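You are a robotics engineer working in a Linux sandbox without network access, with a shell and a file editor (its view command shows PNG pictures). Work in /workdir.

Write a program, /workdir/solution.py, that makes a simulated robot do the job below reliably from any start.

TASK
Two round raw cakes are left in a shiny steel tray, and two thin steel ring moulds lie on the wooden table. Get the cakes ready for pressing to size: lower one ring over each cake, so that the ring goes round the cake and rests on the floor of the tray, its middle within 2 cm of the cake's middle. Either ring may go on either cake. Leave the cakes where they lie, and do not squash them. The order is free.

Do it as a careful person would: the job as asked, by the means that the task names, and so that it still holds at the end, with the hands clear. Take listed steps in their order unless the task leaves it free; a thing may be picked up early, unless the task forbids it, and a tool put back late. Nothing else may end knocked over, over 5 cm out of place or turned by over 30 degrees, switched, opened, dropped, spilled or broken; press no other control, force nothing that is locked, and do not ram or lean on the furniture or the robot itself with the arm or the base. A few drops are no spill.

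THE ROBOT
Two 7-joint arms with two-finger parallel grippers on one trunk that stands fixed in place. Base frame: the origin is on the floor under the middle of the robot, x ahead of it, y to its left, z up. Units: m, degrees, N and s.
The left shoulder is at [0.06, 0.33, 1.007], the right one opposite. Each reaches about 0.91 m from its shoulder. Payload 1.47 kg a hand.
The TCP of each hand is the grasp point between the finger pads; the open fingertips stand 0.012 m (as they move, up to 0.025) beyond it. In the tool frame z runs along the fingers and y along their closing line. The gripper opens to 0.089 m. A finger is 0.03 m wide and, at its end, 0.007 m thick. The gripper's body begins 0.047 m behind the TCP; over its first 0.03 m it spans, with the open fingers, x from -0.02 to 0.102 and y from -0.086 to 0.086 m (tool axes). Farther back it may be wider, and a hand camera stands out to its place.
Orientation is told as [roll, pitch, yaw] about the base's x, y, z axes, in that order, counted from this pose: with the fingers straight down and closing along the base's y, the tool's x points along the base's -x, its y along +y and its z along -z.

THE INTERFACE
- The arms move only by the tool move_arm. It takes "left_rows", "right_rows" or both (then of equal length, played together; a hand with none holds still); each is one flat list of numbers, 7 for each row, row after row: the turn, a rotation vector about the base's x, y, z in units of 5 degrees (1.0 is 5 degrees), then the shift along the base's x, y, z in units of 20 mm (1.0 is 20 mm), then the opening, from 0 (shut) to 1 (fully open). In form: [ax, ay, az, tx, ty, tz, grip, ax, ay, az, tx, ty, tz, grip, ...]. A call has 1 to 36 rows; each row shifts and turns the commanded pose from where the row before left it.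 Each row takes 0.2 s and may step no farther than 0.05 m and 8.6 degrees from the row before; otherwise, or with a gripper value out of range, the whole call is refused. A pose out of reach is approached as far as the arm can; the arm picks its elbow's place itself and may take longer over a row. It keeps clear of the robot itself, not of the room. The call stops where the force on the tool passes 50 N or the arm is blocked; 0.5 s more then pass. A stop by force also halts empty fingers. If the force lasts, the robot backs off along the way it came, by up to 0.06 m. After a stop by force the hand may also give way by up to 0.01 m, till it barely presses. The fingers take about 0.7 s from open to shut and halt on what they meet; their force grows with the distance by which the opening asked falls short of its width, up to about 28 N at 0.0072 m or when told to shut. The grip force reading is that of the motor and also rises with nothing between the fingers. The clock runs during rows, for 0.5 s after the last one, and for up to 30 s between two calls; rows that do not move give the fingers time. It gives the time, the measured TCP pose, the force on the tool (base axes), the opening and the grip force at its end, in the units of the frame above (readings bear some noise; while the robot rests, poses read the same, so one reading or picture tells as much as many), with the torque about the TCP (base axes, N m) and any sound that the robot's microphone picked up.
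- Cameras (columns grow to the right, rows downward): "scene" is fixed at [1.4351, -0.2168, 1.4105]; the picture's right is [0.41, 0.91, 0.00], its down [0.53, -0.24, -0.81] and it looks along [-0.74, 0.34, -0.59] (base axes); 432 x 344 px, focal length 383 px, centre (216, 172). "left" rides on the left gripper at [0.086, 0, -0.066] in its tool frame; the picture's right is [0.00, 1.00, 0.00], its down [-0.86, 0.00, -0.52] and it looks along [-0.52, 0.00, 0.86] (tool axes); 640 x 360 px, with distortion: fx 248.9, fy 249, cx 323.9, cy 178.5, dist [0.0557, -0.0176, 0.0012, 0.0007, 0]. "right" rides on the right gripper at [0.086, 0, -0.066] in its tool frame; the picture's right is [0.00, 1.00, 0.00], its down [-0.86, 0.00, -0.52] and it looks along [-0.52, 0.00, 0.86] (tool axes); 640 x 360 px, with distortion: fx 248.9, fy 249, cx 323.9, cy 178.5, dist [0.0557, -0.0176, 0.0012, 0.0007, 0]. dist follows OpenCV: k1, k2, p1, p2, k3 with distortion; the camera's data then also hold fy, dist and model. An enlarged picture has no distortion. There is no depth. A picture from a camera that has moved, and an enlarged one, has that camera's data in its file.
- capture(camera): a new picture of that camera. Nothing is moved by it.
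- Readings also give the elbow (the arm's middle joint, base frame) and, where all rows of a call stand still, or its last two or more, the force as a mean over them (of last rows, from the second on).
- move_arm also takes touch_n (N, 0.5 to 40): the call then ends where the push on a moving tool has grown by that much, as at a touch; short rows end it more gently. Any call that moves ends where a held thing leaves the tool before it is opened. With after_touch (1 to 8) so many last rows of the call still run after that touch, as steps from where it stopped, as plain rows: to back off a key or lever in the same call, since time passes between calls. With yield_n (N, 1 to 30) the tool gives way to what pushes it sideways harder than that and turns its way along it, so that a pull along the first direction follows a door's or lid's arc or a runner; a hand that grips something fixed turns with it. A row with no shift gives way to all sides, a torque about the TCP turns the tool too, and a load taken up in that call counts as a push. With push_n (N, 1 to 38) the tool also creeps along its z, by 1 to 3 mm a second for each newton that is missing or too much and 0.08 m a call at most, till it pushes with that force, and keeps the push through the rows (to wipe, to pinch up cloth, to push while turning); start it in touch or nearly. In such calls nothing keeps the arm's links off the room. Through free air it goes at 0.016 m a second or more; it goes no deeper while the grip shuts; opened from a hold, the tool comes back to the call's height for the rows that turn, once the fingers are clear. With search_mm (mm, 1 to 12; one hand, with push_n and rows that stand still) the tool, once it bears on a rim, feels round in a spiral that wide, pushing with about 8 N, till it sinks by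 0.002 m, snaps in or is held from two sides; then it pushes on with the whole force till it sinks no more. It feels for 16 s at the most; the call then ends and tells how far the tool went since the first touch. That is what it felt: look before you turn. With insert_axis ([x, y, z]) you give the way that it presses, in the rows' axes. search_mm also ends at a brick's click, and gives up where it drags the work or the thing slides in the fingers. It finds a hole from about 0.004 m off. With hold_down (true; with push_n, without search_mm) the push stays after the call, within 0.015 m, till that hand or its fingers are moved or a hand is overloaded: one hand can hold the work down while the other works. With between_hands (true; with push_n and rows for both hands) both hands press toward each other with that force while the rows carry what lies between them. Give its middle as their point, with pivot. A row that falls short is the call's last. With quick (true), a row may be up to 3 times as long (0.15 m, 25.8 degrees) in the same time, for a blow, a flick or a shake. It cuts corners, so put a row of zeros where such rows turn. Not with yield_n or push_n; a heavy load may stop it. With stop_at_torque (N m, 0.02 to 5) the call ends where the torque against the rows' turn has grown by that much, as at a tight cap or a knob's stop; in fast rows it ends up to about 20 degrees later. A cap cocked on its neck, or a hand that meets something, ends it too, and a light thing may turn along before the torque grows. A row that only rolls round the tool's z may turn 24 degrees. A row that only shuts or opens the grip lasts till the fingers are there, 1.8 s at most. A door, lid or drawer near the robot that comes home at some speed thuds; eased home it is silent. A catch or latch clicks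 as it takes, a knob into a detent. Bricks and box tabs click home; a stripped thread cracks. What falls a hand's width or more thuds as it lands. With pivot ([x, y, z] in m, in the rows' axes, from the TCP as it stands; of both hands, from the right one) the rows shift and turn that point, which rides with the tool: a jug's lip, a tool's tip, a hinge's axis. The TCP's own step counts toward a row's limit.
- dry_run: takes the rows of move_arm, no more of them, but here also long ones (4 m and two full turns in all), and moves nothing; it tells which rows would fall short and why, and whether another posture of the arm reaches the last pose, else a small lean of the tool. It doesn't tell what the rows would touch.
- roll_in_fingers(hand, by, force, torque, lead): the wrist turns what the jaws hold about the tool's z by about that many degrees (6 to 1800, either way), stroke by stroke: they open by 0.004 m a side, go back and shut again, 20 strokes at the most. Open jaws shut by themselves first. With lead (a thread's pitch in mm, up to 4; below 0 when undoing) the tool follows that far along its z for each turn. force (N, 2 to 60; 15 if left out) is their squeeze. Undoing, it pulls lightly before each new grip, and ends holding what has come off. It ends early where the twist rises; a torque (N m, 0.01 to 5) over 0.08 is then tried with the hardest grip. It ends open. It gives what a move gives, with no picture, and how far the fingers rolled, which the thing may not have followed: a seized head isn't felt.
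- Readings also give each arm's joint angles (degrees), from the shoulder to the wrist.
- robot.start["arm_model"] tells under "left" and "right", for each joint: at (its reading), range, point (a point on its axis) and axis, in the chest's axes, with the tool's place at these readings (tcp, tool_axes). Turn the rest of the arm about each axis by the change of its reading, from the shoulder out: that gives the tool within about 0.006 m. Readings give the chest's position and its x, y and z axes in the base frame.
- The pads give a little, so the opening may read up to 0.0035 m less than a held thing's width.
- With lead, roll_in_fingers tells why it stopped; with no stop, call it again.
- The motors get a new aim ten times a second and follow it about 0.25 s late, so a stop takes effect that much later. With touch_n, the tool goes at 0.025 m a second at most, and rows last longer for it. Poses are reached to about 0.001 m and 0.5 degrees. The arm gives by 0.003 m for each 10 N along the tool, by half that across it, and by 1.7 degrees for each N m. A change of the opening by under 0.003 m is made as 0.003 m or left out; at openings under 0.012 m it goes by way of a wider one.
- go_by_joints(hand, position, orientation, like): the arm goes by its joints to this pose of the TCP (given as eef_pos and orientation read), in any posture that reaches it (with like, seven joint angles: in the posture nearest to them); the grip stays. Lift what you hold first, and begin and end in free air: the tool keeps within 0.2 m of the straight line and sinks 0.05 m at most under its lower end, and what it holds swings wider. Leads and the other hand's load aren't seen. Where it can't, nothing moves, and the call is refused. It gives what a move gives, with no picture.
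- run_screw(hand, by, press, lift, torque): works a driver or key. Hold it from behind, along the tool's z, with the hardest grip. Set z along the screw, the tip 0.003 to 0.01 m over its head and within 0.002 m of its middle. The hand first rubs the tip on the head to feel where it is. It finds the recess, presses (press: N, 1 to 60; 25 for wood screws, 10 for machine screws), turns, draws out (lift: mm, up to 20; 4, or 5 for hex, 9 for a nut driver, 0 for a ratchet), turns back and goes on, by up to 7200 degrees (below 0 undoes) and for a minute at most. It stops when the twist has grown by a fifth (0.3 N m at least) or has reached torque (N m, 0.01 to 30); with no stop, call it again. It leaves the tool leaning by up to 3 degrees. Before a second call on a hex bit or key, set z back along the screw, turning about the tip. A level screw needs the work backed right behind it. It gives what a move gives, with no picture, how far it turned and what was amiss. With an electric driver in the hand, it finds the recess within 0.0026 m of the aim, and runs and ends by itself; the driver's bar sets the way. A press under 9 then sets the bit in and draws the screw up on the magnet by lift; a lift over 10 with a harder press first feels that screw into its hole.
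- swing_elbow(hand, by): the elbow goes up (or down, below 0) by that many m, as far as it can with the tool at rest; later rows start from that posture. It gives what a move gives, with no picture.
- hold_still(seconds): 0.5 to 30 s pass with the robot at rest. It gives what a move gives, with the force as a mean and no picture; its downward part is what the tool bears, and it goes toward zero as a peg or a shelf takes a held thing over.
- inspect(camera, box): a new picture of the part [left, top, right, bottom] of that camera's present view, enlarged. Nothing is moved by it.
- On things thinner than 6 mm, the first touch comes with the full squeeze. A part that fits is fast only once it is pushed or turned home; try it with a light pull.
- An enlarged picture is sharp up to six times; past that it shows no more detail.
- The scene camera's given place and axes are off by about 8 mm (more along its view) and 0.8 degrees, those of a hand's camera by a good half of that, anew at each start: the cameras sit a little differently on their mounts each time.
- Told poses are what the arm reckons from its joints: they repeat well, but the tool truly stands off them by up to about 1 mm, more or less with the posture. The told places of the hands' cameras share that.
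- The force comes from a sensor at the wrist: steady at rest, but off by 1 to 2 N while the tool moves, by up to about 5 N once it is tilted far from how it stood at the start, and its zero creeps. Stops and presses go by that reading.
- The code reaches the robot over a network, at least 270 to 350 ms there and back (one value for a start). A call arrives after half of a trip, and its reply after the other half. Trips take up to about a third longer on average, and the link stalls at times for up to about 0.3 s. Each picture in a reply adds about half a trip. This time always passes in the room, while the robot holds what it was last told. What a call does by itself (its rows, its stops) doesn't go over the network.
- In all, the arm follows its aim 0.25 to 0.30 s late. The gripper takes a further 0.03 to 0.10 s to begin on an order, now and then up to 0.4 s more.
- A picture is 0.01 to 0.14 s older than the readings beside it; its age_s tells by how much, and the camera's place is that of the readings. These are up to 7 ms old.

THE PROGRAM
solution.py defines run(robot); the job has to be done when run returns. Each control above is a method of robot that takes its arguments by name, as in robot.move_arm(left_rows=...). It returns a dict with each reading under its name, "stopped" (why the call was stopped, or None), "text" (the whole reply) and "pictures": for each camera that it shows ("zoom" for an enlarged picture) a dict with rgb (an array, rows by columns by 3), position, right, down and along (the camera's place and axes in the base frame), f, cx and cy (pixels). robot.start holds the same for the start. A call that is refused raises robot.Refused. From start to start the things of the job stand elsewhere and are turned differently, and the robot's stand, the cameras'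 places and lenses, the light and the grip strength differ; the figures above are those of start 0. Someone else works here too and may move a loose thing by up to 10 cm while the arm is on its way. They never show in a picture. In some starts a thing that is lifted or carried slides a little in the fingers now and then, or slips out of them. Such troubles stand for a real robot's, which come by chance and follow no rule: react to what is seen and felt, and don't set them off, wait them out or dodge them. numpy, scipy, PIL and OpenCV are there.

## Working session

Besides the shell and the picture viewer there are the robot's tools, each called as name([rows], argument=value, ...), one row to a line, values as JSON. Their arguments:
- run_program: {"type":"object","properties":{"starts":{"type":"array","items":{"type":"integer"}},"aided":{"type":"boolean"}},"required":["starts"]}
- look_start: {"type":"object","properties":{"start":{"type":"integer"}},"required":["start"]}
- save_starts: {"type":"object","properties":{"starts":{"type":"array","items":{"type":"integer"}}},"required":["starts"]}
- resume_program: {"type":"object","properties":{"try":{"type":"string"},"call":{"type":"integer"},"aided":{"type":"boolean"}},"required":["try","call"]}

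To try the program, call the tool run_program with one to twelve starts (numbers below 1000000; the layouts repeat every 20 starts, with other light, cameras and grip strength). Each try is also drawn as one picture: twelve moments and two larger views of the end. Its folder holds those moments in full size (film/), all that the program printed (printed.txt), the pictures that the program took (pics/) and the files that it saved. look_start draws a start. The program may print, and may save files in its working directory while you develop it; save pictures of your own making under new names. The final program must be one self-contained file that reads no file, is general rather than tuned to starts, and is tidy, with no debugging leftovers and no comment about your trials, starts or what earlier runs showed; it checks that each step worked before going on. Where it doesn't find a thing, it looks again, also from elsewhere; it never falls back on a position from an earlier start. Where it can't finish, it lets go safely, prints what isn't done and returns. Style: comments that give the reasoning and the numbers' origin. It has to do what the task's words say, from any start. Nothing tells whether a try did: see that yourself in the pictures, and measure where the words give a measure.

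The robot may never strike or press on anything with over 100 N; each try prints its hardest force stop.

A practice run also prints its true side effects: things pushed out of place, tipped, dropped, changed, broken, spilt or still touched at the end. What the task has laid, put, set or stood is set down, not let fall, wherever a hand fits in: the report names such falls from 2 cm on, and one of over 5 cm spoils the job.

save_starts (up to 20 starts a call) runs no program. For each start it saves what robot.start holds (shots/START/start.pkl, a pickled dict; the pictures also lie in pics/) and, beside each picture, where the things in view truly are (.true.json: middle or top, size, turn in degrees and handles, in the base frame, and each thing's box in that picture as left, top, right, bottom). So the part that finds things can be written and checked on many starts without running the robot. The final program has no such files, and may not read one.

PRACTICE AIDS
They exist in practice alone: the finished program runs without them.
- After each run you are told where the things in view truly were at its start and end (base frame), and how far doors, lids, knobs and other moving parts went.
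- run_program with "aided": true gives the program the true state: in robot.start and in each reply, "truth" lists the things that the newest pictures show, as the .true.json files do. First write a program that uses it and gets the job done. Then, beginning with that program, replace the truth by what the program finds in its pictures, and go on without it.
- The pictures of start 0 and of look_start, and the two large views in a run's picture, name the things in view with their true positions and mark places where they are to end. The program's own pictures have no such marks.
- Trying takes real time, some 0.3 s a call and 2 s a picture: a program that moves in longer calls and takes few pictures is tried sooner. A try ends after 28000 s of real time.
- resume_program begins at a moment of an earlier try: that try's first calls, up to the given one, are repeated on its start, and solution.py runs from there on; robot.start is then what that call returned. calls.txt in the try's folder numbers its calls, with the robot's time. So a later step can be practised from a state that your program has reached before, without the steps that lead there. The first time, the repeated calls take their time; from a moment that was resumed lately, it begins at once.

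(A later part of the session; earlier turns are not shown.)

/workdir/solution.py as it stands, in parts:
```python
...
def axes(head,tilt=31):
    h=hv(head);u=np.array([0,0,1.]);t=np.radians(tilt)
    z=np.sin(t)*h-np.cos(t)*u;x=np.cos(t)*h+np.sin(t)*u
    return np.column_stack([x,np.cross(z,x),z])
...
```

```bash
cd /workdir; for s in 2 18; do echo == $s; sed -n 7,14p runs/003_start$s/printed.txt | cut -c1-250; done; cat > dev/held.py <<'E'
import pickle,sys,numpy as np
np.set_printoptions(precision=4,suppress=True,linewidth=200)
for d in sys.argv[1:]:
    L=pickle.load(open(d+'/log.pkl','rb'))
    out=[]
    for e in L:
        if e['tag'] in('gripped','lifted','over','near','down'):
            r=[t for t in e['truth'] if t['name']=='ring mould']
            t=min(r,key=lambda t:np.linalg.norm(np.array(t['centre'])-e['pos']))
            h=e['rot'][:,2].copy();h[2]=0;h/=np.linalg.norm(h)
            dd=np.array(t['centre'])-e['pos']
            out.append('%s(%.0f,%.0f,%d)'%(e['tag'][0],dd@h*1000,dd[2]*1000,t['tilt']))
    print(d[-8:],' '.join(out))
print({k:(v.shape if k=='rgb' else v) for k,v in [e for e in L if e['tag']=='hoverzoom'][0]['pic'].items()})
E
python3 dev/held.py runs/003_*
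```

```text
== 2
t 20.1 at [0.5248, -0.1013, 0.8092] err 0.0011 0.3 F [0.0, -0.3, 0.1] w 0.0888 0.1 q [ 54  18 -25 132  86  14 -96] []
t 23.5 at [0.5243, -0.1023, 0.7788] err 0.0068 0.2 F [0.0, -0.2, 0.4] w 0.0888 0.1 q [  52   23  -23  130   97   15 -106] ['stopped in row 10 (right hand): the force on the tool changed by as much as was asked; the commanded pose now ']
t 24.8 at [0.525, -0.1021, 0.7862] err 0.0001 0.2 F [0.1, -0.3, 0.0] w 0.0888 0.0 q [  52   22  -23  130   93   15 -102] []
t 26.8 at [0.5252, -0.1019, 0.7863] err 0.0000 0.0 F [0.2, -0.2, 0.0] w 0.0668 27.7 q [  52   22  -23  130   93   15 -102] []
t 29.0 at [0.5248, -0.1017, 0.8448] err 0.0004 0.1 F [0.0, 0.1, -0.1] w 0.0028 3.4 q [ 56  11 -27 135  70  14 -82] ['stopped in row 3 (right hand): the held thing left the tool; the commanded pose is now the measured one']
t 32.1 at [0.6806, 0.0947, 0.8442] err 0.0007 0.4 F [0.0, -0.3, 0.1] w 0.0 23.0 q [ 60  52 -35  80  50  29 -29] []
HELD [0.6806 0.0947 0.8442] [([0.524, -0.101, 0.767], 0), ([0.64, -0.157, 0.767], 0)]
t 34.3 at [0.6709, 0.0876, 0.8272] err 0.0006 0.4 F [0.0, -0.1, -0.1] w 0.0 22.8 q [ 61  52 -33  84  52  25 -32] []
== 18
t 19.8 at [0.5026, -0.0419, 0.8106] err 0.0007 0.1 F [-0.1, -0.3, -0.1] w 0.0888 0.0 q [ 15  19  25 134  63  -4 -73] []
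t 23.1 at [0.5024, -0.0418, 0.7784] err 0.0064 0.1 F [-0.3, -0.5, 1.0] w 0.0888 0.1 q [  1  29  42 132  66 -13 -81] ['stopped in row 10 (right hand): the force on the tool changed by as much as was asked; the commanded pose now ']
t 24.4 at [0.5035, -0.0424, 0.7853] err 0.0009 0.4 F [0.0, -0.2, -0.2] w 0.0888 0.2 q [  4  26  37 132  67 -10 -81] []
t 26.2 at [0.5036, -0.0422, 0.7857] err 0.0000 0.0 F [-0.2, 0.1, -0.1] w 0.0672 28.2 q [  4  26  37 132  67 -10 -81] []
t 28.8 at [0.5029, -0.0414, 0.8445] err 0.0006 0.1 F [0.2, -0.2, -0.6] w 0.0 20.6 q [ 25  12  13 136  51   3 -59] ['stopped in row 3 (right hand): the held thing left the tool; the commanded pose is now the measured one']
t 31.7 at [0.6813, 0.0954, 0.8449] err 0.0009 0.3 F [-0.3, -0.4, -0.1] w 0.0 21.3 q [ 47  47 -16  82  24  22 -15] []
HELD [0.6813 0.0954 0.8449] [([0.511, -0.045, 0.767], 0), ([0.594, -0.127, 0.767], 0)]
t 33.9 at [0.6705, 0.0869, 0.8255] err 0.0015 0.2 F [-0.4, -0.3, -0.7] w 0.0 21.6 q [ 47  46 -14  87  26  18 -17] []
3_start1 g(0,-19,0) l(1,-19,0) o(0,-19,0) n(0,-19,0) d(0,-19,0) g(-0,-19,0) l(-0,-18,0) o(-1,-20,0) n(-0,-19,1) d(-3,-20,0)
_start11 g(0,-19,0) l(0,-19,0) o(-0,-19,0) n(1,-19,0) d(0,-18,0) g(-0,-19,0) l(1,-18,1) o(1,-20,0) n(1,-20,1) d(1,-19,0)
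_start14 g(1,-19,0) l(2,-24,0) o(1,-24,0) n(1,-24,0) d(1,-24,0) g(0,-18,0) l(1,-20,0) o(0,-20,0) n(0,-21,0) d(1,-20,0)
_start15 g(1,-19,0) l(1,-20,0) o(0,-19,0) n(1,-19,0) d(-0,-19,0) g(-0,-19,0) l(-1,-19,1) o(-1,-20,1) n(-0,-20,1) d(-1,-19,0)
_start18 g(0,-19,0) l(3,-78,0) o(-220,-78,0) n(-206,-58,0) d(-208,-40,0) g(0,-18,0) l(0,-18,0) o(-0,-18,0) n(-0,-18,0) d(-4,-18,0)
3_start2 g(-0,-19,0) l(-0,-78,0) o(-240,-77,0) n(-227,-60,0) d(-228,-41,0) g(0,-19,0) l(0,-19,0) o(-0,-20,2) n(-0,-20,1) d(-1,-19,0)
3_start3 g(-1,-18,0) l(-0,-19,0) o(-1,-18,0) n(-1,-19,0) d(-0,-18,0) g(-1,-19,0) l(-1,-19,1) o(-1,-19,0) n(-1,-19,0) d(-0,-19,0)
3_start5 g(-0,-18,0) l(-1,-18,0) o(-1,-19,1) n(-1,-19,0) d(0,-18,0) g(1,-18,0) l(1,-18,1) o(-0,-20,1) n(0,-20,1) d(1,-19,1)
3_start7 g(0,-19,0) l(1,-19,1) o(0,-19,0) n(0,-19,0) d(0,-18,0) g(1,-19,0) l(1,-18,0) o(1,-18,0) n(1,-18,0) d(1,-18,0)
3_start8 g(0,-18,0) l(0,-17,0) o(-2,-18,3) n(-2,-20,3) d(-2,-18,0) g(0,-19,0) l(0,-25,1) o(0,-26,0) n(-1,-27,1) d(-0,-25,0)
{'position': array([ 0.5637, -0.0076,  0.9604]), 'right': array([ 0.7164, -0.6977, -0.0025]), 'down': array([-0.6977, -0.7164,  0.0001]), 'along': array([-0.0018,  0.0017, -1.    ]), 'f': 532.7, 'cx': 317.7, 'cy': 60.9, 'age_s': 0.022, 'rgb': (358, 640, 3)}
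```

```bash
cd /workdir; cat > dev/moved.py <<'E'
import pickle,sys,json,numpy as np
for d in sys.argv[1:]:
    L=pickle.load(open(d+'/log.pkl','rb'))
    s=int(d.split('start')[1].strip('/'))%20
    th=[t for cam in ['scene','left','right'] for t in json.load(open(f'shots/{s}/pics/000_{cam}.true.json'))['things']]
    for i,e in enumerate(L):
        if e['tag'] in('survey','hover','low','cake'):
            for t in e['truth']:
                if t['name'] in('ring mould','raw cake'):
                    c=np.array(t['centre']); names=('ring mould','raw cake') if t['name']=='ring mould' else ('raw cake',)
                    dd=min(np.linalg.norm(c[:2]-np.array(u['centre'][:2])) for u in th if u['name'] in names)
                    if dd>0.004: print(d,i,e['tag'],t['name'],c,round(dd,3))
E
python3 dev/moved.py runs/003_*
cat > dev/tags.py <<'E'
import pickle,sys,numpy as np,cv2
out,tag,cols,sc=sys.argv[1],sys.argv[2],int(sys.argv[3]),float(sys.argv[4]); crop=eval(sys.argv[5]); nmax=int(sys.argv[6])
ims=[]
for d in sys.argv[7:]:
    L=[e for e in pickle.load(open(d+'/log.pkl','rb')) if e['tag']==tag][:nmax]
    for e in L:
        im=e['pic']['rgb'][:,:,::-1]
        if crop: im=im[crop[1]:crop[3],crop[0]:crop[2]]
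        im=cv2.resize(im,None,fx=sc,fy=sc,interpolation=cv2.INTER_AREA if sc<1 else cv2.INTER_CUBIC)
        cv2.putText(im,d.split('start')[1],(3,14),0,0.5,(255,0,255),1); ims.append(im)
while len(ims)%cols: ims.append(ims[0]*0)
cv2.imwrite(out,np.vstack([np.hstack(ims[i:i+cols]) for i in range(0,len(ims),cols)]))
E
python3 dev/tags.py dev/a.png survey 3 0.8 None 1 runs/003_*
python3 dev/tags.py dev/b.png over 7 1 "(215,160,435,360)" 2 runs/003_*
python3 dev/tags.py dev/c.png hover 10 1 "(245,150,405,310)" 4 runs/003_*
```

```text
runs/003_start11 6 low ring mould [ 0.416 -0.012  0.767] 0.057
runs/003_start18 14 cake ring mould [ 0.511 -0.045  0.767] 0.009
runs/003_start18 14 cake raw cake [0.667 0.086 0.774] 0.004
runs/003_start18 15 hover ring mould [ 0.511 -0.045  0.767] 0.009
runs/003_start18 15 hover raw cake [0.667 0.086 0.774] 0.004
runs/003_start18 16 low ring mould [ 0.511 -0.045  0.767] 0.009
runs/003_start18 16 low raw cake [0.667 0.086 0.774] 0.004
runs/003_start2 14 cake raw cake [0.656 0.106 0.774] 0.023
runs/003_start2 15 hover raw cake [0.656 0.106 0.774] 0.023
runs/003_start2 16 low raw cake [0.656 0.106 0.774] 0.023
runs/003_start8 6 low ring mould [ 0.587 -0.009  0.767] 0.058
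```

View /workdir/dev/a.png

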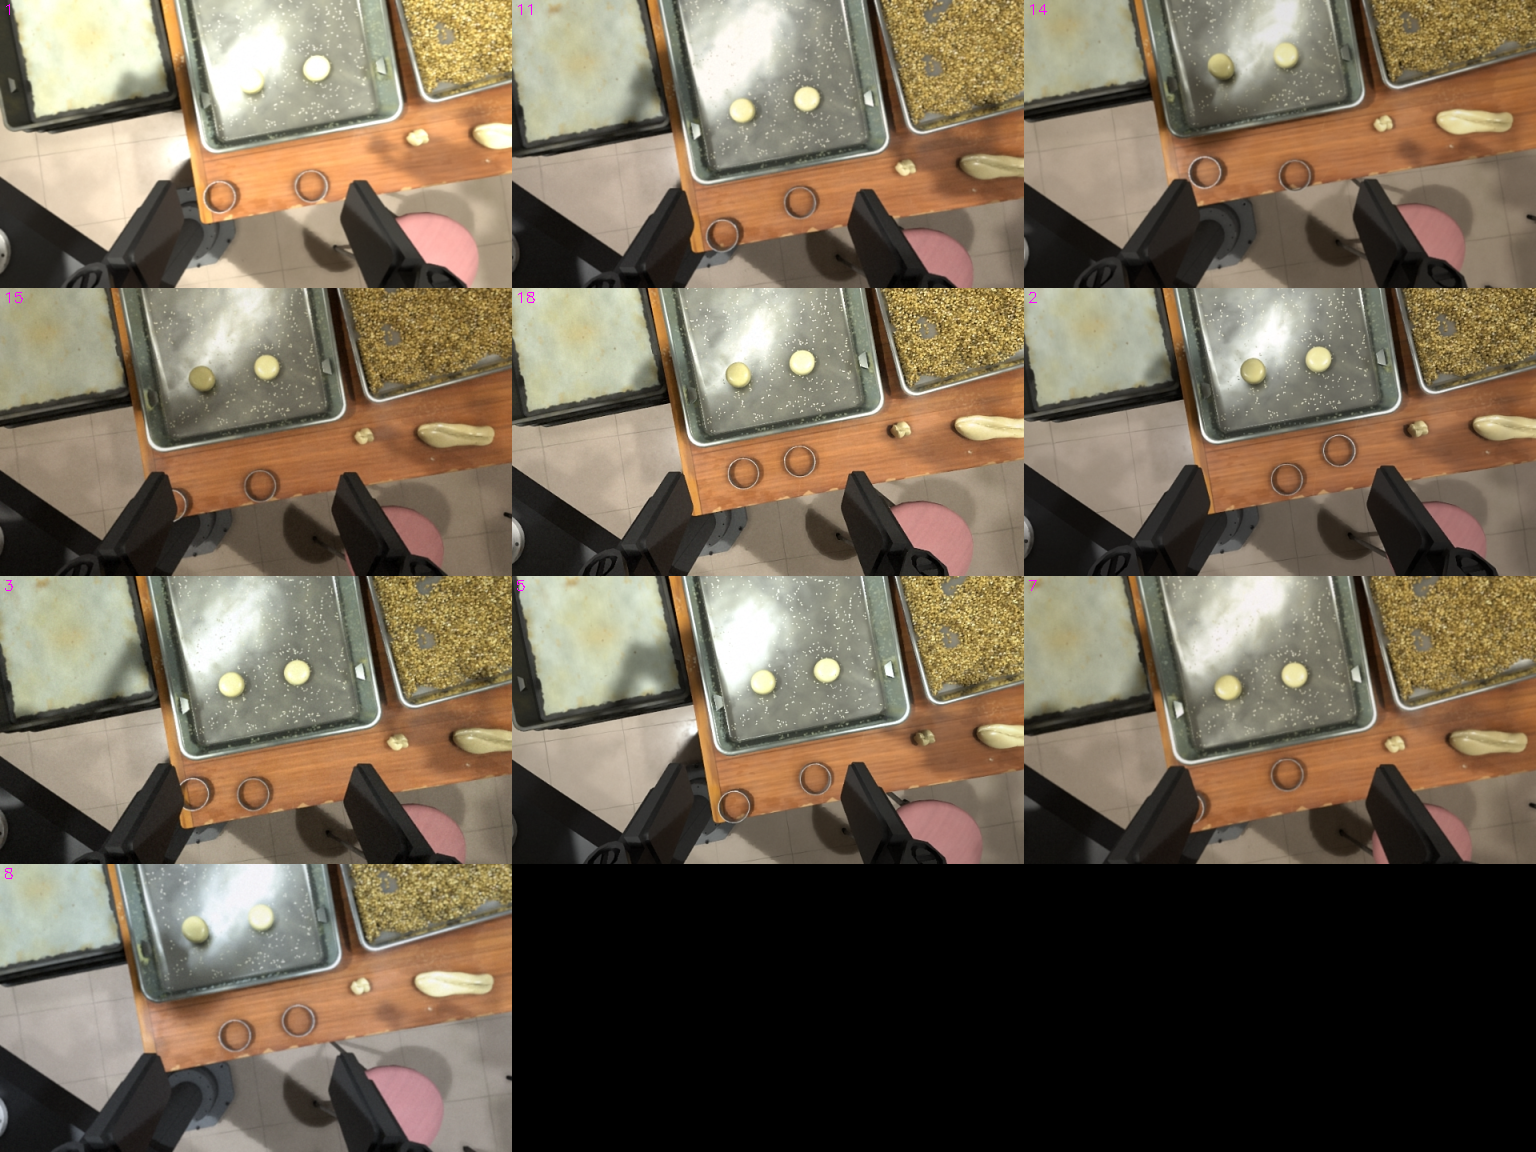

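View /workdir/dev/b.png

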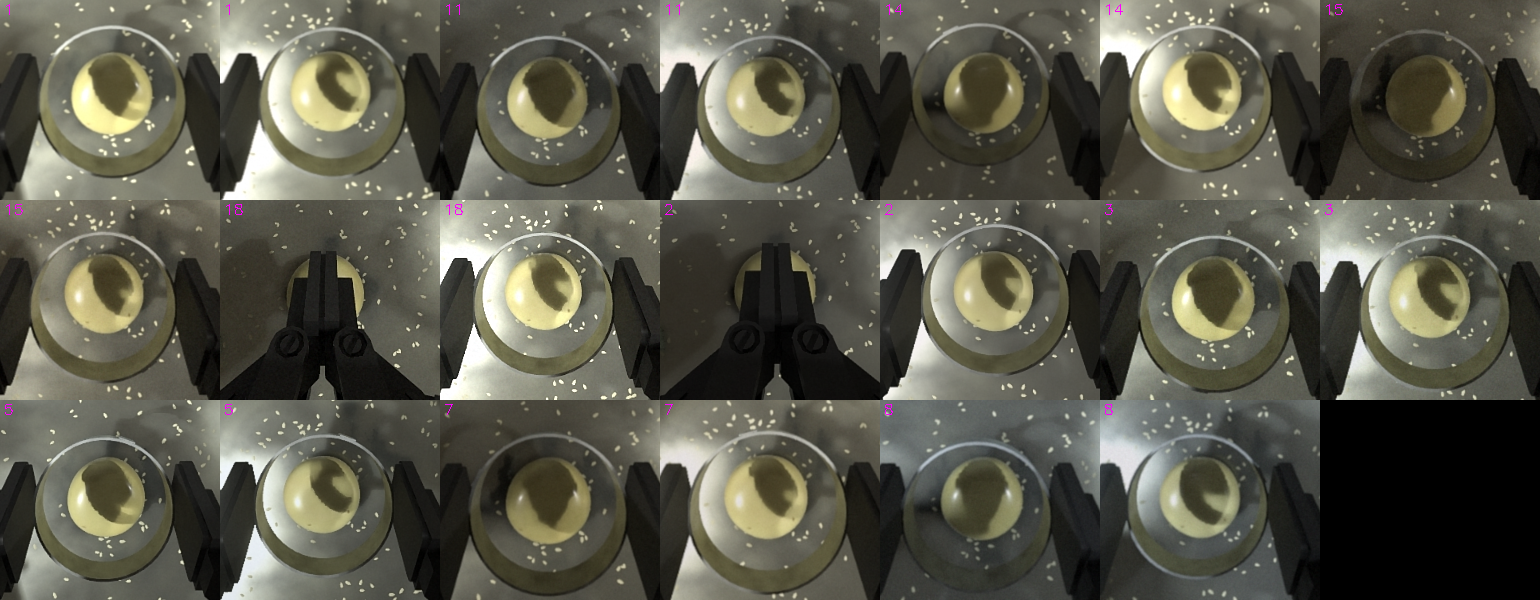

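View /workdir/dev/c.png

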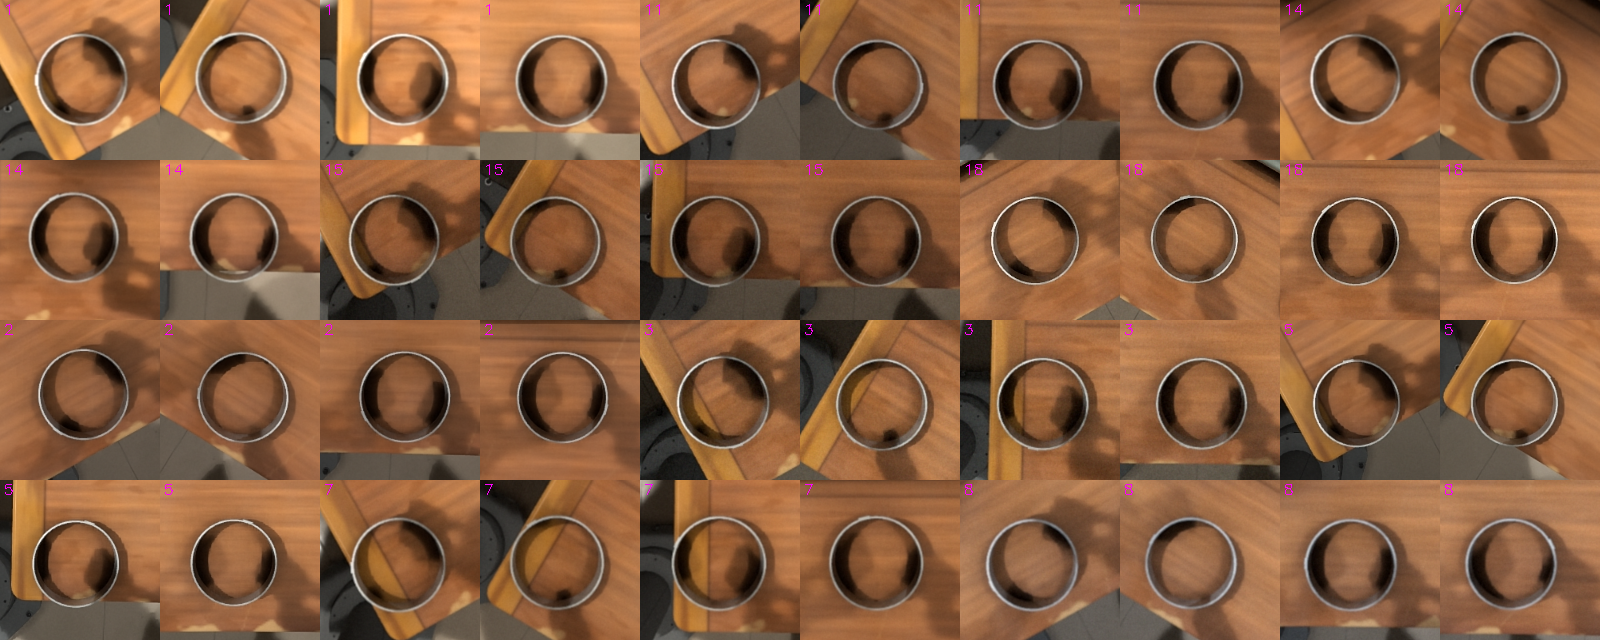

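```bash
cd /workdir; python3 dev/tags.py dev/a.png overzoom 3 1.3 "(130,0,510,358)" 1 runs/003_start1 runs/003_start15 runs/003_start8; python3 dev/tags.py dev/b.png down 7 1 "(215,160,435,360)" 2 runs/003_start{1,15,8,14,3,7,5};  python3 dev/tags.py dev/c.png cake 11 1 "(254,115,394,255)" 2 runs/003_*; python3 dev/tags.py dev/d.png done 11 1 "(254,160,394,300)" 2 runs/003_*
python3 - <<'E'
import cv2,numpy as np
ims=[cv2.imread(f'/workdir/dev/{c}.png') for c in 'abcd']
w=max(i.shape[1] for i in ims)
cv2.imwrite('/workdir/dev/a.png',np.vstack([np.pad(i,((0,0),(0,w-i.shape[1]),(0,0))) for i in ims]))
E
```

```text
(no output)
```

View /workdir/dev/a.png

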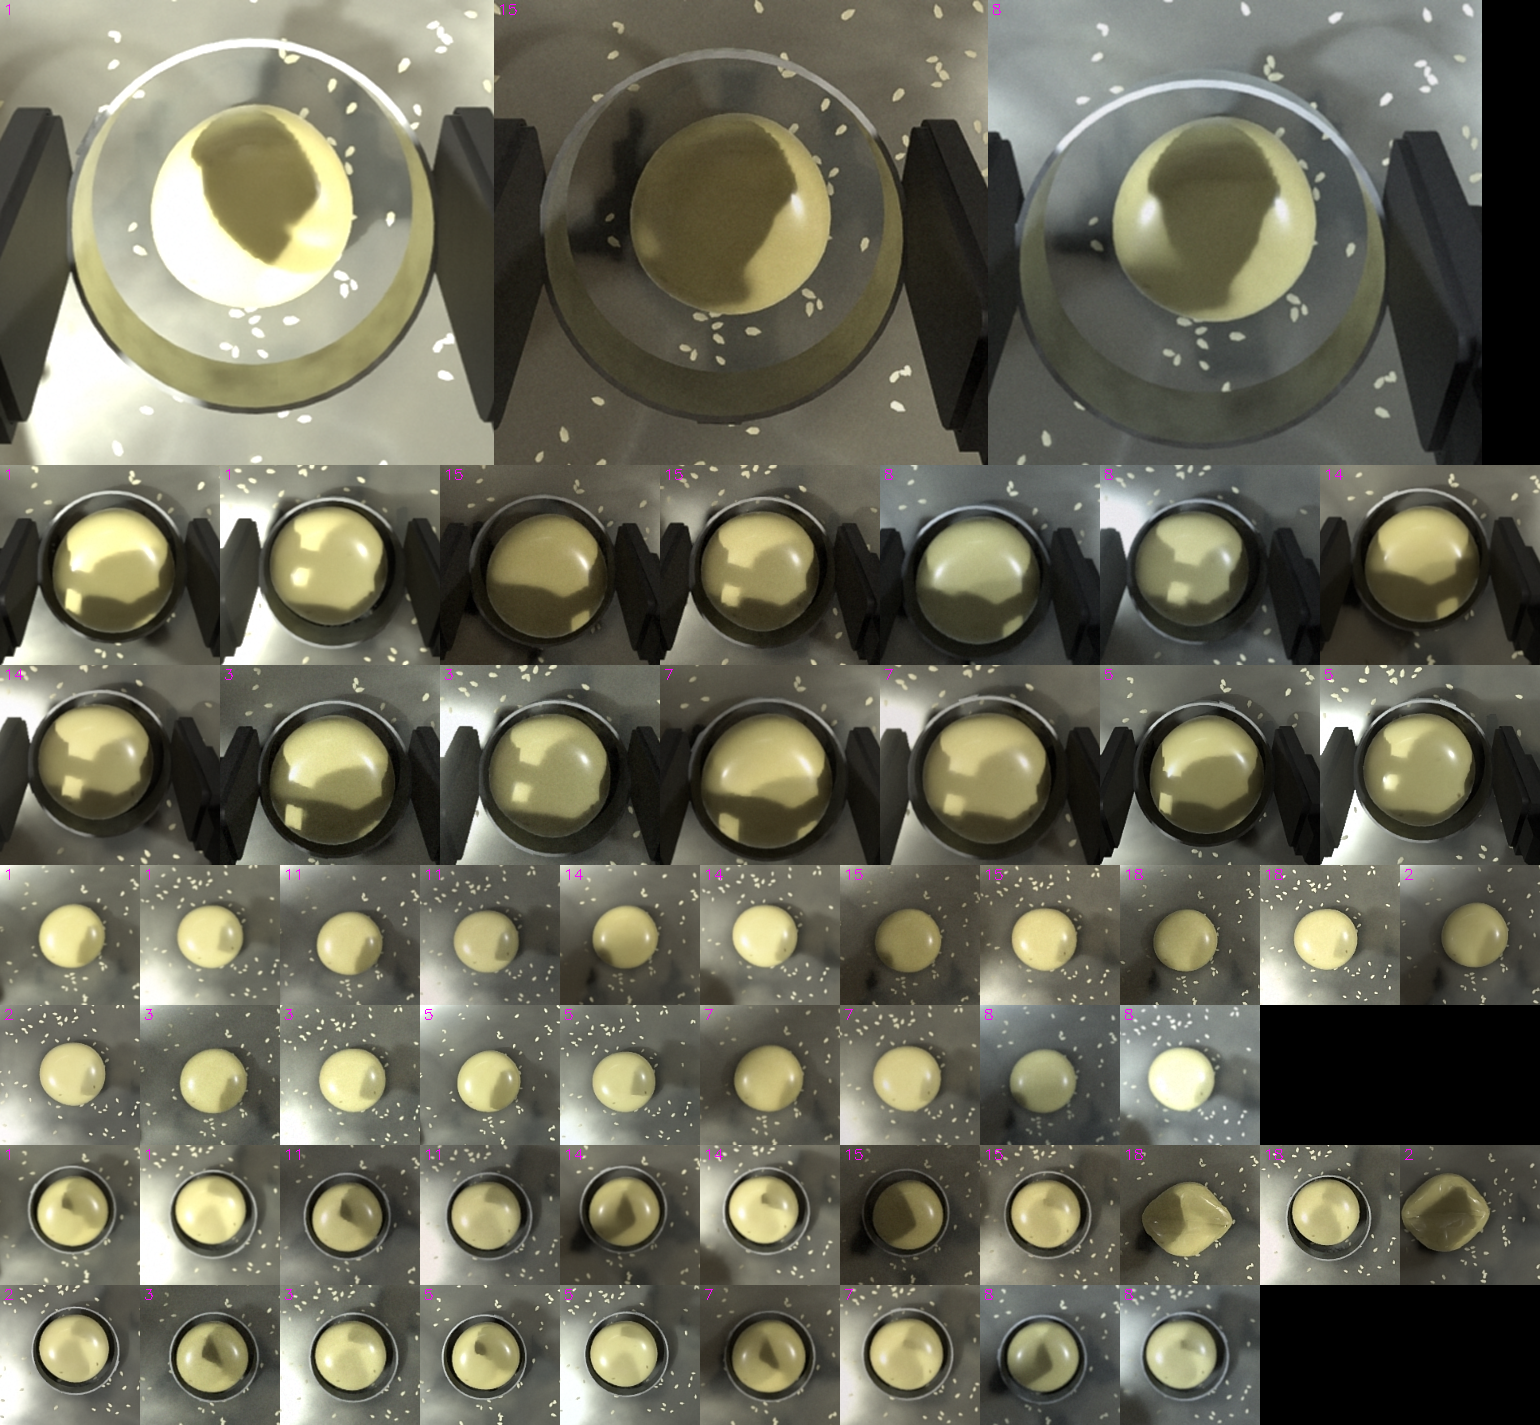

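```bash
cd /workdir; cat > dev/p1.py <<'E'
"""Lower a steel ring mould over each of two raw cakes that lie in a tray.

The cakes lie beyond the reach of a hand that points straight down, so the hand
works leaning outward, with its camera on the upper side.  That camera then
looks straight down and sees the held ring and the cake under it in one
picture.  A ring is taken by its outside, as there is no room for a finger
between ring and cake.  Lengths are in m, angles in degrees, forces in N.
"""
import itertools

import cv2
import numpy as np
from scipy.ndimage import maximum_filter
from scipy.spatial import cKDTree
from scipy.spatial.transform import Rotation

# Sizes of the things, as measured on them.  Their places are never assumed.
RING_R, RING_WALL, RING_H = 0.0335, 0.0015, 0.014
CAKE_R, CAKE_H = 0.0265, 0.028
CAKE_WAIST = 0.013                  # height of a cake's widest section, which makes its outline
TRAY_RIM, TRAY_FLOOR = 0.046, 0.003  # heights over the table
TABLE_HEIGHTS = np.arange(0.70, 0.83, 0.015)  # a step changes a ring's apparent size by under its wall

UP = np.array([0.0, 0.0, 1.0])


def direction(heading):
    """Level unit vector(s) for heading(s) counted from the base's x."""
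    a = np.radians(heading)
    return np.stack([np.cos(a), np.sin(a), np.zeros_like(a)], axis=-1)


def at_height(point, z):
    return np.array([point[0], point[1], z])


def apart(a, b):
    """Level distance between two points."""
    return float(np.hypot(a[0] - b[0], a[1] - b[1]))


# ---------------------------------------------------------------- seeing

class View:
    """A picture with its camera.  Colours are kept as logarithms, so that their
    differences are ratios, which shadow, exposure and colour cast hardly change."""

    def __init__(self, picture, shift):
        self.eye = np.array(picture["position"]) + shift
        self.axes = np.array([picture[k] for k in ("right", "down", "along")])
        self.focal = picture["f"], picture.get("fy", picture["f"])
        self.centre = picture["cx"], picture["cy"]
        self.dist = picture.get("dist", np.zeros(5))
        # A slight blur and an offset of 12 grey levels keep the grain of dark parts down.
        self.log = np.log(cv2.GaussianBlur(picture["rgb"].astype(np.float32), (0, 0), 0.7) + 12)

    def sample(self, points):
        """Log colours at an (n, m, 3) array of base-frame points; dark grey outside the picture."""
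        local = ((points - self.eye) @ self.axes.T).astype(np.float32)
        depth = np.maximum(local[..., 2], 1e-3)
        x, y = local[..., 0] / depth, local[..., 1] / depth
        k1, k2, p1, p2, k3 = (float(k) for k in self.dist)
        r2 = np.minimum(x * x + y * y, 3.0)  # the polynomial folds back beyond the corners
        radial = 1 + r2 * (k1 + r2 * (k2 + r2 * k3))
        u = self.focal[0] * (x * radial + 2 * p1 * x * y + p2 * (r2 + 2 * x * x)) + self.centre[0]
        v = self.focal[1] * (y * radial + 2 * p2 * x * y + p1 * (r2 + 2 * y * y)) + self.centre[1]
        return cv2.remap(self.log, u.astype(np.float32), v.astype(np.float32), cv2.INTER_LINEAR,
                         borderMode=cv2.BORDER_CONSTANT, borderValue=(4.0, 4.0, 4.0))

    def pixel_size(self, point):
        return float((point - self.eye) @ self.axes[2]) / self.focal[0]

    def plan(self, z):
        """The picture redrawn on the level plane at z, where round things have
        their true size: the grid's points, their log colours and the cell size."""
        height = self.eye[2] - z
        middle = self.eye + self.axes[2] * height / -self.axes[2, 2]
        cell = float(np.clip(height / self.focal[0], 0.0007, 0.0015))
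        steps = np.arange(-1.1 * height, 1.1 * height, cell)  # 48 degrees to each side
        x, y = np.meshgrid(middle[0] + steps, middle[1] + steps)
        points = np.dstack([x, y, np.full_like(x, z)])
        return points, self.sample(points), cell


def is_wood(log):
    """Wood has about 1.5 times as much red as green, and green as blue; steel, floor and dough
    have under 1.2 times as much red."""
    return (log[..., 0] - log[..., 1] > 0.22) & (log[..., 1] - log[..., 2] > 0.18)


def yellowness(log):
    """About 0.3 on dough, 0.05 on steel and under 0.1 on wood."""
    return log[..., 1] - log[..., 2] - np.abs(log[..., 0] - log[..., 1])


def arc_means(image, cell, circles):
    """For every grid point, weighted sums of the image's means along twelve arcs of the
    circles round it; circles holds (radius, weight) pairs."""
    half = int(max(r for r, _ in circles) / cell) + 2
    dy, dx = np.mgrid[-half:half + 1, -half:half + 1]
    sector = (np.arctan2(dy, dx) / (2 * np.pi) * 12 % 12).astype(int)
    means = []
    for k in range(12):
        kernel = np.zeros(dx.shape, np.float32)
        for radius, weight in circles:
            arc = np.maximum(1 - np.abs(np.hypot(dx, dy) - radius / cell), 0) * (sector == k)
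            kernel += weight * arc / arc.sum()
        means.append(cv2.filter2D(image, -1, kernel))
    return np.array(means)


def peaks(score, points, cell, least):
    """Local maxima of at least that score, as (score, point), the best first."""
    top = (score >= least) & (score == maximum_filter(score, int(0.04 / cell)))
    return sorted(zip(score[top], points[top]), key=lambda found: -found[0])


def spot_rings(view, support, on_wood=False):
    """Rings that lie at that height, as (score, middle of the top rim).  The rim is a thin line
    that stands out most in blue.  Dividing by the local contrast keeps seeds and crumbs from
    passing for it, and only the weaker two thirds of the arcs count, so that it must go all round."""
    points, log, cell = view.plan(support + RING_H)
    blue = log[..., 2] - cv2.GaussianBlur(log[..., 2], (0, 0), 0.004 / cell)
    blue /= np.sqrt(cv2.GaussianBlur(blue * blue, (0, 0), 0.008 / cell)) + 0.03
    mid, side = RING_R - RING_WALL / 2, max(2.5 * cell, 0.002)
    ridge = arc_means(blue, cell, [(mid, 1.0), (mid - side, -0.5), (mid + side, -0.5)])
    score = np.sort(ridge, axis=0)[1:9].mean(axis=0)
    if on_wood:
        width = int(RING_R / cell)
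        score *= cv2.blur(is_wood(log).astype(np.float32), (width, width)) > 0.5
    return peaks(score, points, cell, 0.3)


def spot_cakes(view, floor):
    """Cakes as (score, middle): discs that are yellower than what lies all round them, or
    brighter where the picture is too bright for colour.  Dough that lies on wood is no cake."""
    points, log, cell = view.plan(floor + CAKE_WAIST)
    circles = [(0.55 * CAKE_R, 0.5), (0.8 * CAKE_R, 0.5), (1.25 * CAKE_R, -0.5), (1.45 * CAKE_R, -0.5)]
    step = arc_means(yellowness(log), cell, circles)
    step += 0.15 * np.clip(arc_means(log[..., 1], cell, circles), 0, 0.6)
    score = np.sort(step, axis=0)[1:7].mean(axis=0)
    width = int(4 * CAKE_R / cell)
    score *= cv2.blur(is_wood(log).astype(np.float32), (width, width)) < 0.2
    return peaks(score, points, cell, 0.03)


def climb(score, spans, steps):
    """The offsets within the spans that score best: a full grid, then ever finer steps."""
    steps = np.array(steps, float)
    grid = np.array(list(itertools.product(*(np.arange(-s, s + d / 2, d) for s, d in zip(spans, steps)))))
    best = grid[np.concatenate([score(part) for part in np.array_split(grid, len(grid) // 1000 + 1)]).argmax()]
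    around = np.array(list(itertools.product((-1, 0, 1), repeat=len(steps))))
    for scale in (0.7, 0.5, 0.5, 0.35, 0.25, 0.25, 0.12, 0.12):
        grid = best + around * steps * scale
        best = grid[score(grid).argmax()]
    return best, float(score(best[None])[0])


SPOKES = direction(np.arange(72) * 5.0)


def edge_strength(difference):
    """Size of a colour step along 24 short arcs.  The root lets many faint arcs outweigh a few
    strong ones, such as a shadow's edge."""
    arcs = difference.reshape(len(difference), 24, -1, difference.shape[-1]).mean(axis=2)
    return np.sqrt(np.linalg.norm(arcs, axis=-1) + 0.02)


def fit_ring(view, guess, hinge=None):
    """Fit the ring's edges near a guess of its top rim's middle; the known size gives its distance.
    A held ring may also have tipped about the hinge, the fingers' closing line.
    Returns that middle, the tip in degrees and how clear the edges are."""
    sight = (guess - view.eye) / np.linalg.norm(guess - view.eye)
    across = np.cross(sight, view.axes[0])
    frame = np.array([view.axes[0], across / np.linalg.norm(across), sight])
    pixel = view.pixel_size(guess)

    def score(offsets):
        middle = (guess + offsets[:, :3] @ frame)[:, None]
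        spokes, axis = SPOKES[None], UP[None, None]
        if hinge is not None:
            tip = Rotation.from_rotvec(offsets[:, 3:] * hinge, degrees=True).as_matrix()
            spokes, axis = SPOKES @ tip.transpose(0, 2, 1), tip[:, None, :, 2]

        def edge(centre, radius):
            return edge_strength(view.sample(centre + (radius + 0.7 * pixel) * spokes)
                                 - view.sample(centre + (radius - 0.7 * pixel) * spokes))

        # The lower edge shows only where the camera looks at the wall's inside.
        foot = middle - RING_H * axis
        shown = (((foot + RING_R * spokes - view.eye) * spokes).sum(axis=-1) > 0.015)[:, 1::3]
        lower = (edge(foot, RING_R - RING_WALL) * shown).sum(axis=1) / np.maximum(shown.sum(axis=1), 1)
        return (edge(middle, RING_R).mean(axis=1) + edge(middle, RING_R - RING_WALL).mean(axis=1)
                + 0.5 * lower) / 2.5

    if hinge is None:
        best, clear = climb(score, (0.002, 0.002, 0.021), (0.0007, 0.0007, 0.003))
        return guess + best @ frame, 0.0, clear
    best, clear = climb(score, (0.002, 0.008, 0.012, 16), (0.001, 0.001, 0.003, 4))
    return guess + best[:3] @ frame, float(best[3]), clear


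def fit_cake(view, guess):
    """Fit a circle to a cake's outline near the guess: its middle, radius and how clear it is."""
    def score(offsets):
        middle = (guess + offsets * [1, 1, 0])[:, None]
        radius = CAKE_R + offsets[:, 2, None, None]
        # A hand-made cake is out of round by about 1 mm, so the step is taken across that much.
        inside, outside = (view.sample(middle + (radius + d) * SPOKES) for d in (-0.001, 0.001))
        yellow = (yellowness(inside) - yellowness(outside)).reshape(len(offsets), 24, -1).mean(axis=2)
        return (np.sqrt(np.maximum(yellow, 0) + 0.01) + 0.4 * edge_strength(inside - outside)).mean(axis=1)

    best, clear = climb(score, (0.005, 0.005, 0.004), (0.001, 0.001, 0.001))
    return guess + best * [1, 1, 0], CAKE_R + best[2], clear
E
cat > dev/t1.py <<'E'
import sys,pickle,time,numpy as np
sys.path.insert(0,'dev')
from p1 import *
np.set_printoptions(precision=1,suppress=True,linewidth=220)
def tr(e,n): return [np.array(t['centre']) for t in e['truth'] if t['name']==n]
def fmt(c,T):
    return ' '.join(('%.2f%s'%(s,'*' if any(apart(p,t)<0.02 for t in T) else '')) for s,p in c[:4])
for d in sys.argv[1:]:
    L=pickle.load(open(d+'/log.pkl','rb'))
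    e=L[0]; v=View(e['pic'],0); t=time.time()
    r=spot_rings(v,0.76,True); t=time.time()-t
    sw=[max([s for s,p in spot_rings(v,z,True)]+[0]) for z in TABLE_HEIGHTS]
    print(d[-8:],'ring',fmt(r,tr(e,'ring mould')),'| any',fmt(spot_rings(v,0.76),tr(e,'ring mould')),'| cake',fmt(spot_cakes(v,0.763),tr(e,'raw cake')),'| sweep',np.array(sw),'%.2fs'%t)
E
python3 dev/t1.py runs/003_*
```

```text
3_start1 ring 1.83* 1.81* | any 1.83* 1.81* 0.43 0.40 | cake 0.14 0.10 0.08 0.08 | sweep [0.  0.  0.  1.2 1.8 1.5 0.4 0.  0.4] 0.21s
_start11 ring 1.88* 1.85* | any 1.88* 1.85* 0.45 0.40 | cake 0.18* 0.17* 0.13 0.09 | sweep [0.  0.  0.3 1.3 1.9 1.4 0.  0.  0.5] 0.19s
_start14 ring 1.95* 1.80* | any 1.95* 1.80* 0.42 0.38 | cake 0.24* 0.17* 0.14 0.13 | sweep [0.  0.  0.4 1.3 1.9 1.5 0.4 0.3 0.6] 0.18s
_start15 ring 1.96* | any 1.96* 0.67* 0.54 0.42 | cake 0.24* 0.22* 0.13 0.11 | sweep [0.  0.  0.  1.3 2.  1.6 0.  0.  0.4] 0.18s
_start18 ring 2.33* 2.23* | any 2.33* 2.23* 0.42 0.41 | cake 0.24* 0.14 0.13* 0.08 | sweep [0.  0.  0.4 1.9 2.3 1.3 0.  0.  0.5] 0.18s
3_start2 ring 2.25* 2.16* | any 2.25* 2.16* 0.52 0.44 | cake 0.25* 0.22* 0.14 0.09 | sweep [0.  0.  0.  1.2 2.2 2.  0.4 0.  0.4] 0.17s
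3_start3 ring 2.01* 1.58* | any 2.01* 1.58* 0.47 0.46 | cake 0.21* 0.18* 0.12 0.10 | sweep [0.3 0.4 0.5 1.  2.  1.8 0.6 0.  0.5] 0.17s
3_start5 ring 2.14* 1.92* | any 2.14* 1.92* 0.46 0.43 | cake 0.16* 0.15* 0.14 0.09 | sweep [0.  0.3 0.7 1.7 2.1 1.2 0.  0.5 0.5] 0.17s
3_start7 ring 1.84* | any 1.84* 0.44 0.41 0.41 | cake 0.22* 0.19* 0.13 0.09 | sweep [0.  0.  0.  0.8 1.8 1.9 0.8 0.  0.3] 0.17s
3_start8 ring 1.88* 1.83* | any 1.88* 1.83* 0.42 0.36 | cake 0.30* 0.16* 0.12 0.12 | sweep [0.  0.  0.  1.2 1.9 1.7 0.6 0.  0.4] 0.17s
```

```bash
cd /workdir; cat > dev/t2.py <<'E'
import sys,pickle,time,numpy as np,cv2
sys.path.insert(0,'dev')
from p1 import *
ims=[]
for d in sys.argv[1:]:
    L=pickle.load(open(d+'/log.pkl','rb'))
    e=L[0]; v=View(e['pic'],0)
    P,log,cell=v.plan(0.776)
    im=np.clip(np.exp(log)-12,0,255).astype(np.uint8)[:,:,::-1].copy()
    for s,p in spot_cakes(v,0.763)[:5]:
        c=((p-P[0,0])[:2]/cell).astype(int); cv2.circle(im,tuple(map(int,c)),22,(255,0,255),1); cv2.putText(im,'%.2f'%s,(int(c[0]+22),int(c[1])),0,0.5,(255,0,255),1)
    y=cv2.cvtColor(np.clip(yellowness(log)*400+60,0,255).astype(np.uint8),cv2.COLOR_GRAY2BGR); y[is_wood(log)]=(0,0,150)
    ims.append(cv2.resize(np.vstack([im,y]),(520,1040)))
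cv2.imwrite('dev/a.png',np.hstack(ims))
E
python3 dev/t2.py runs/003_start{1,18,8}
```

```text
(no output)
```

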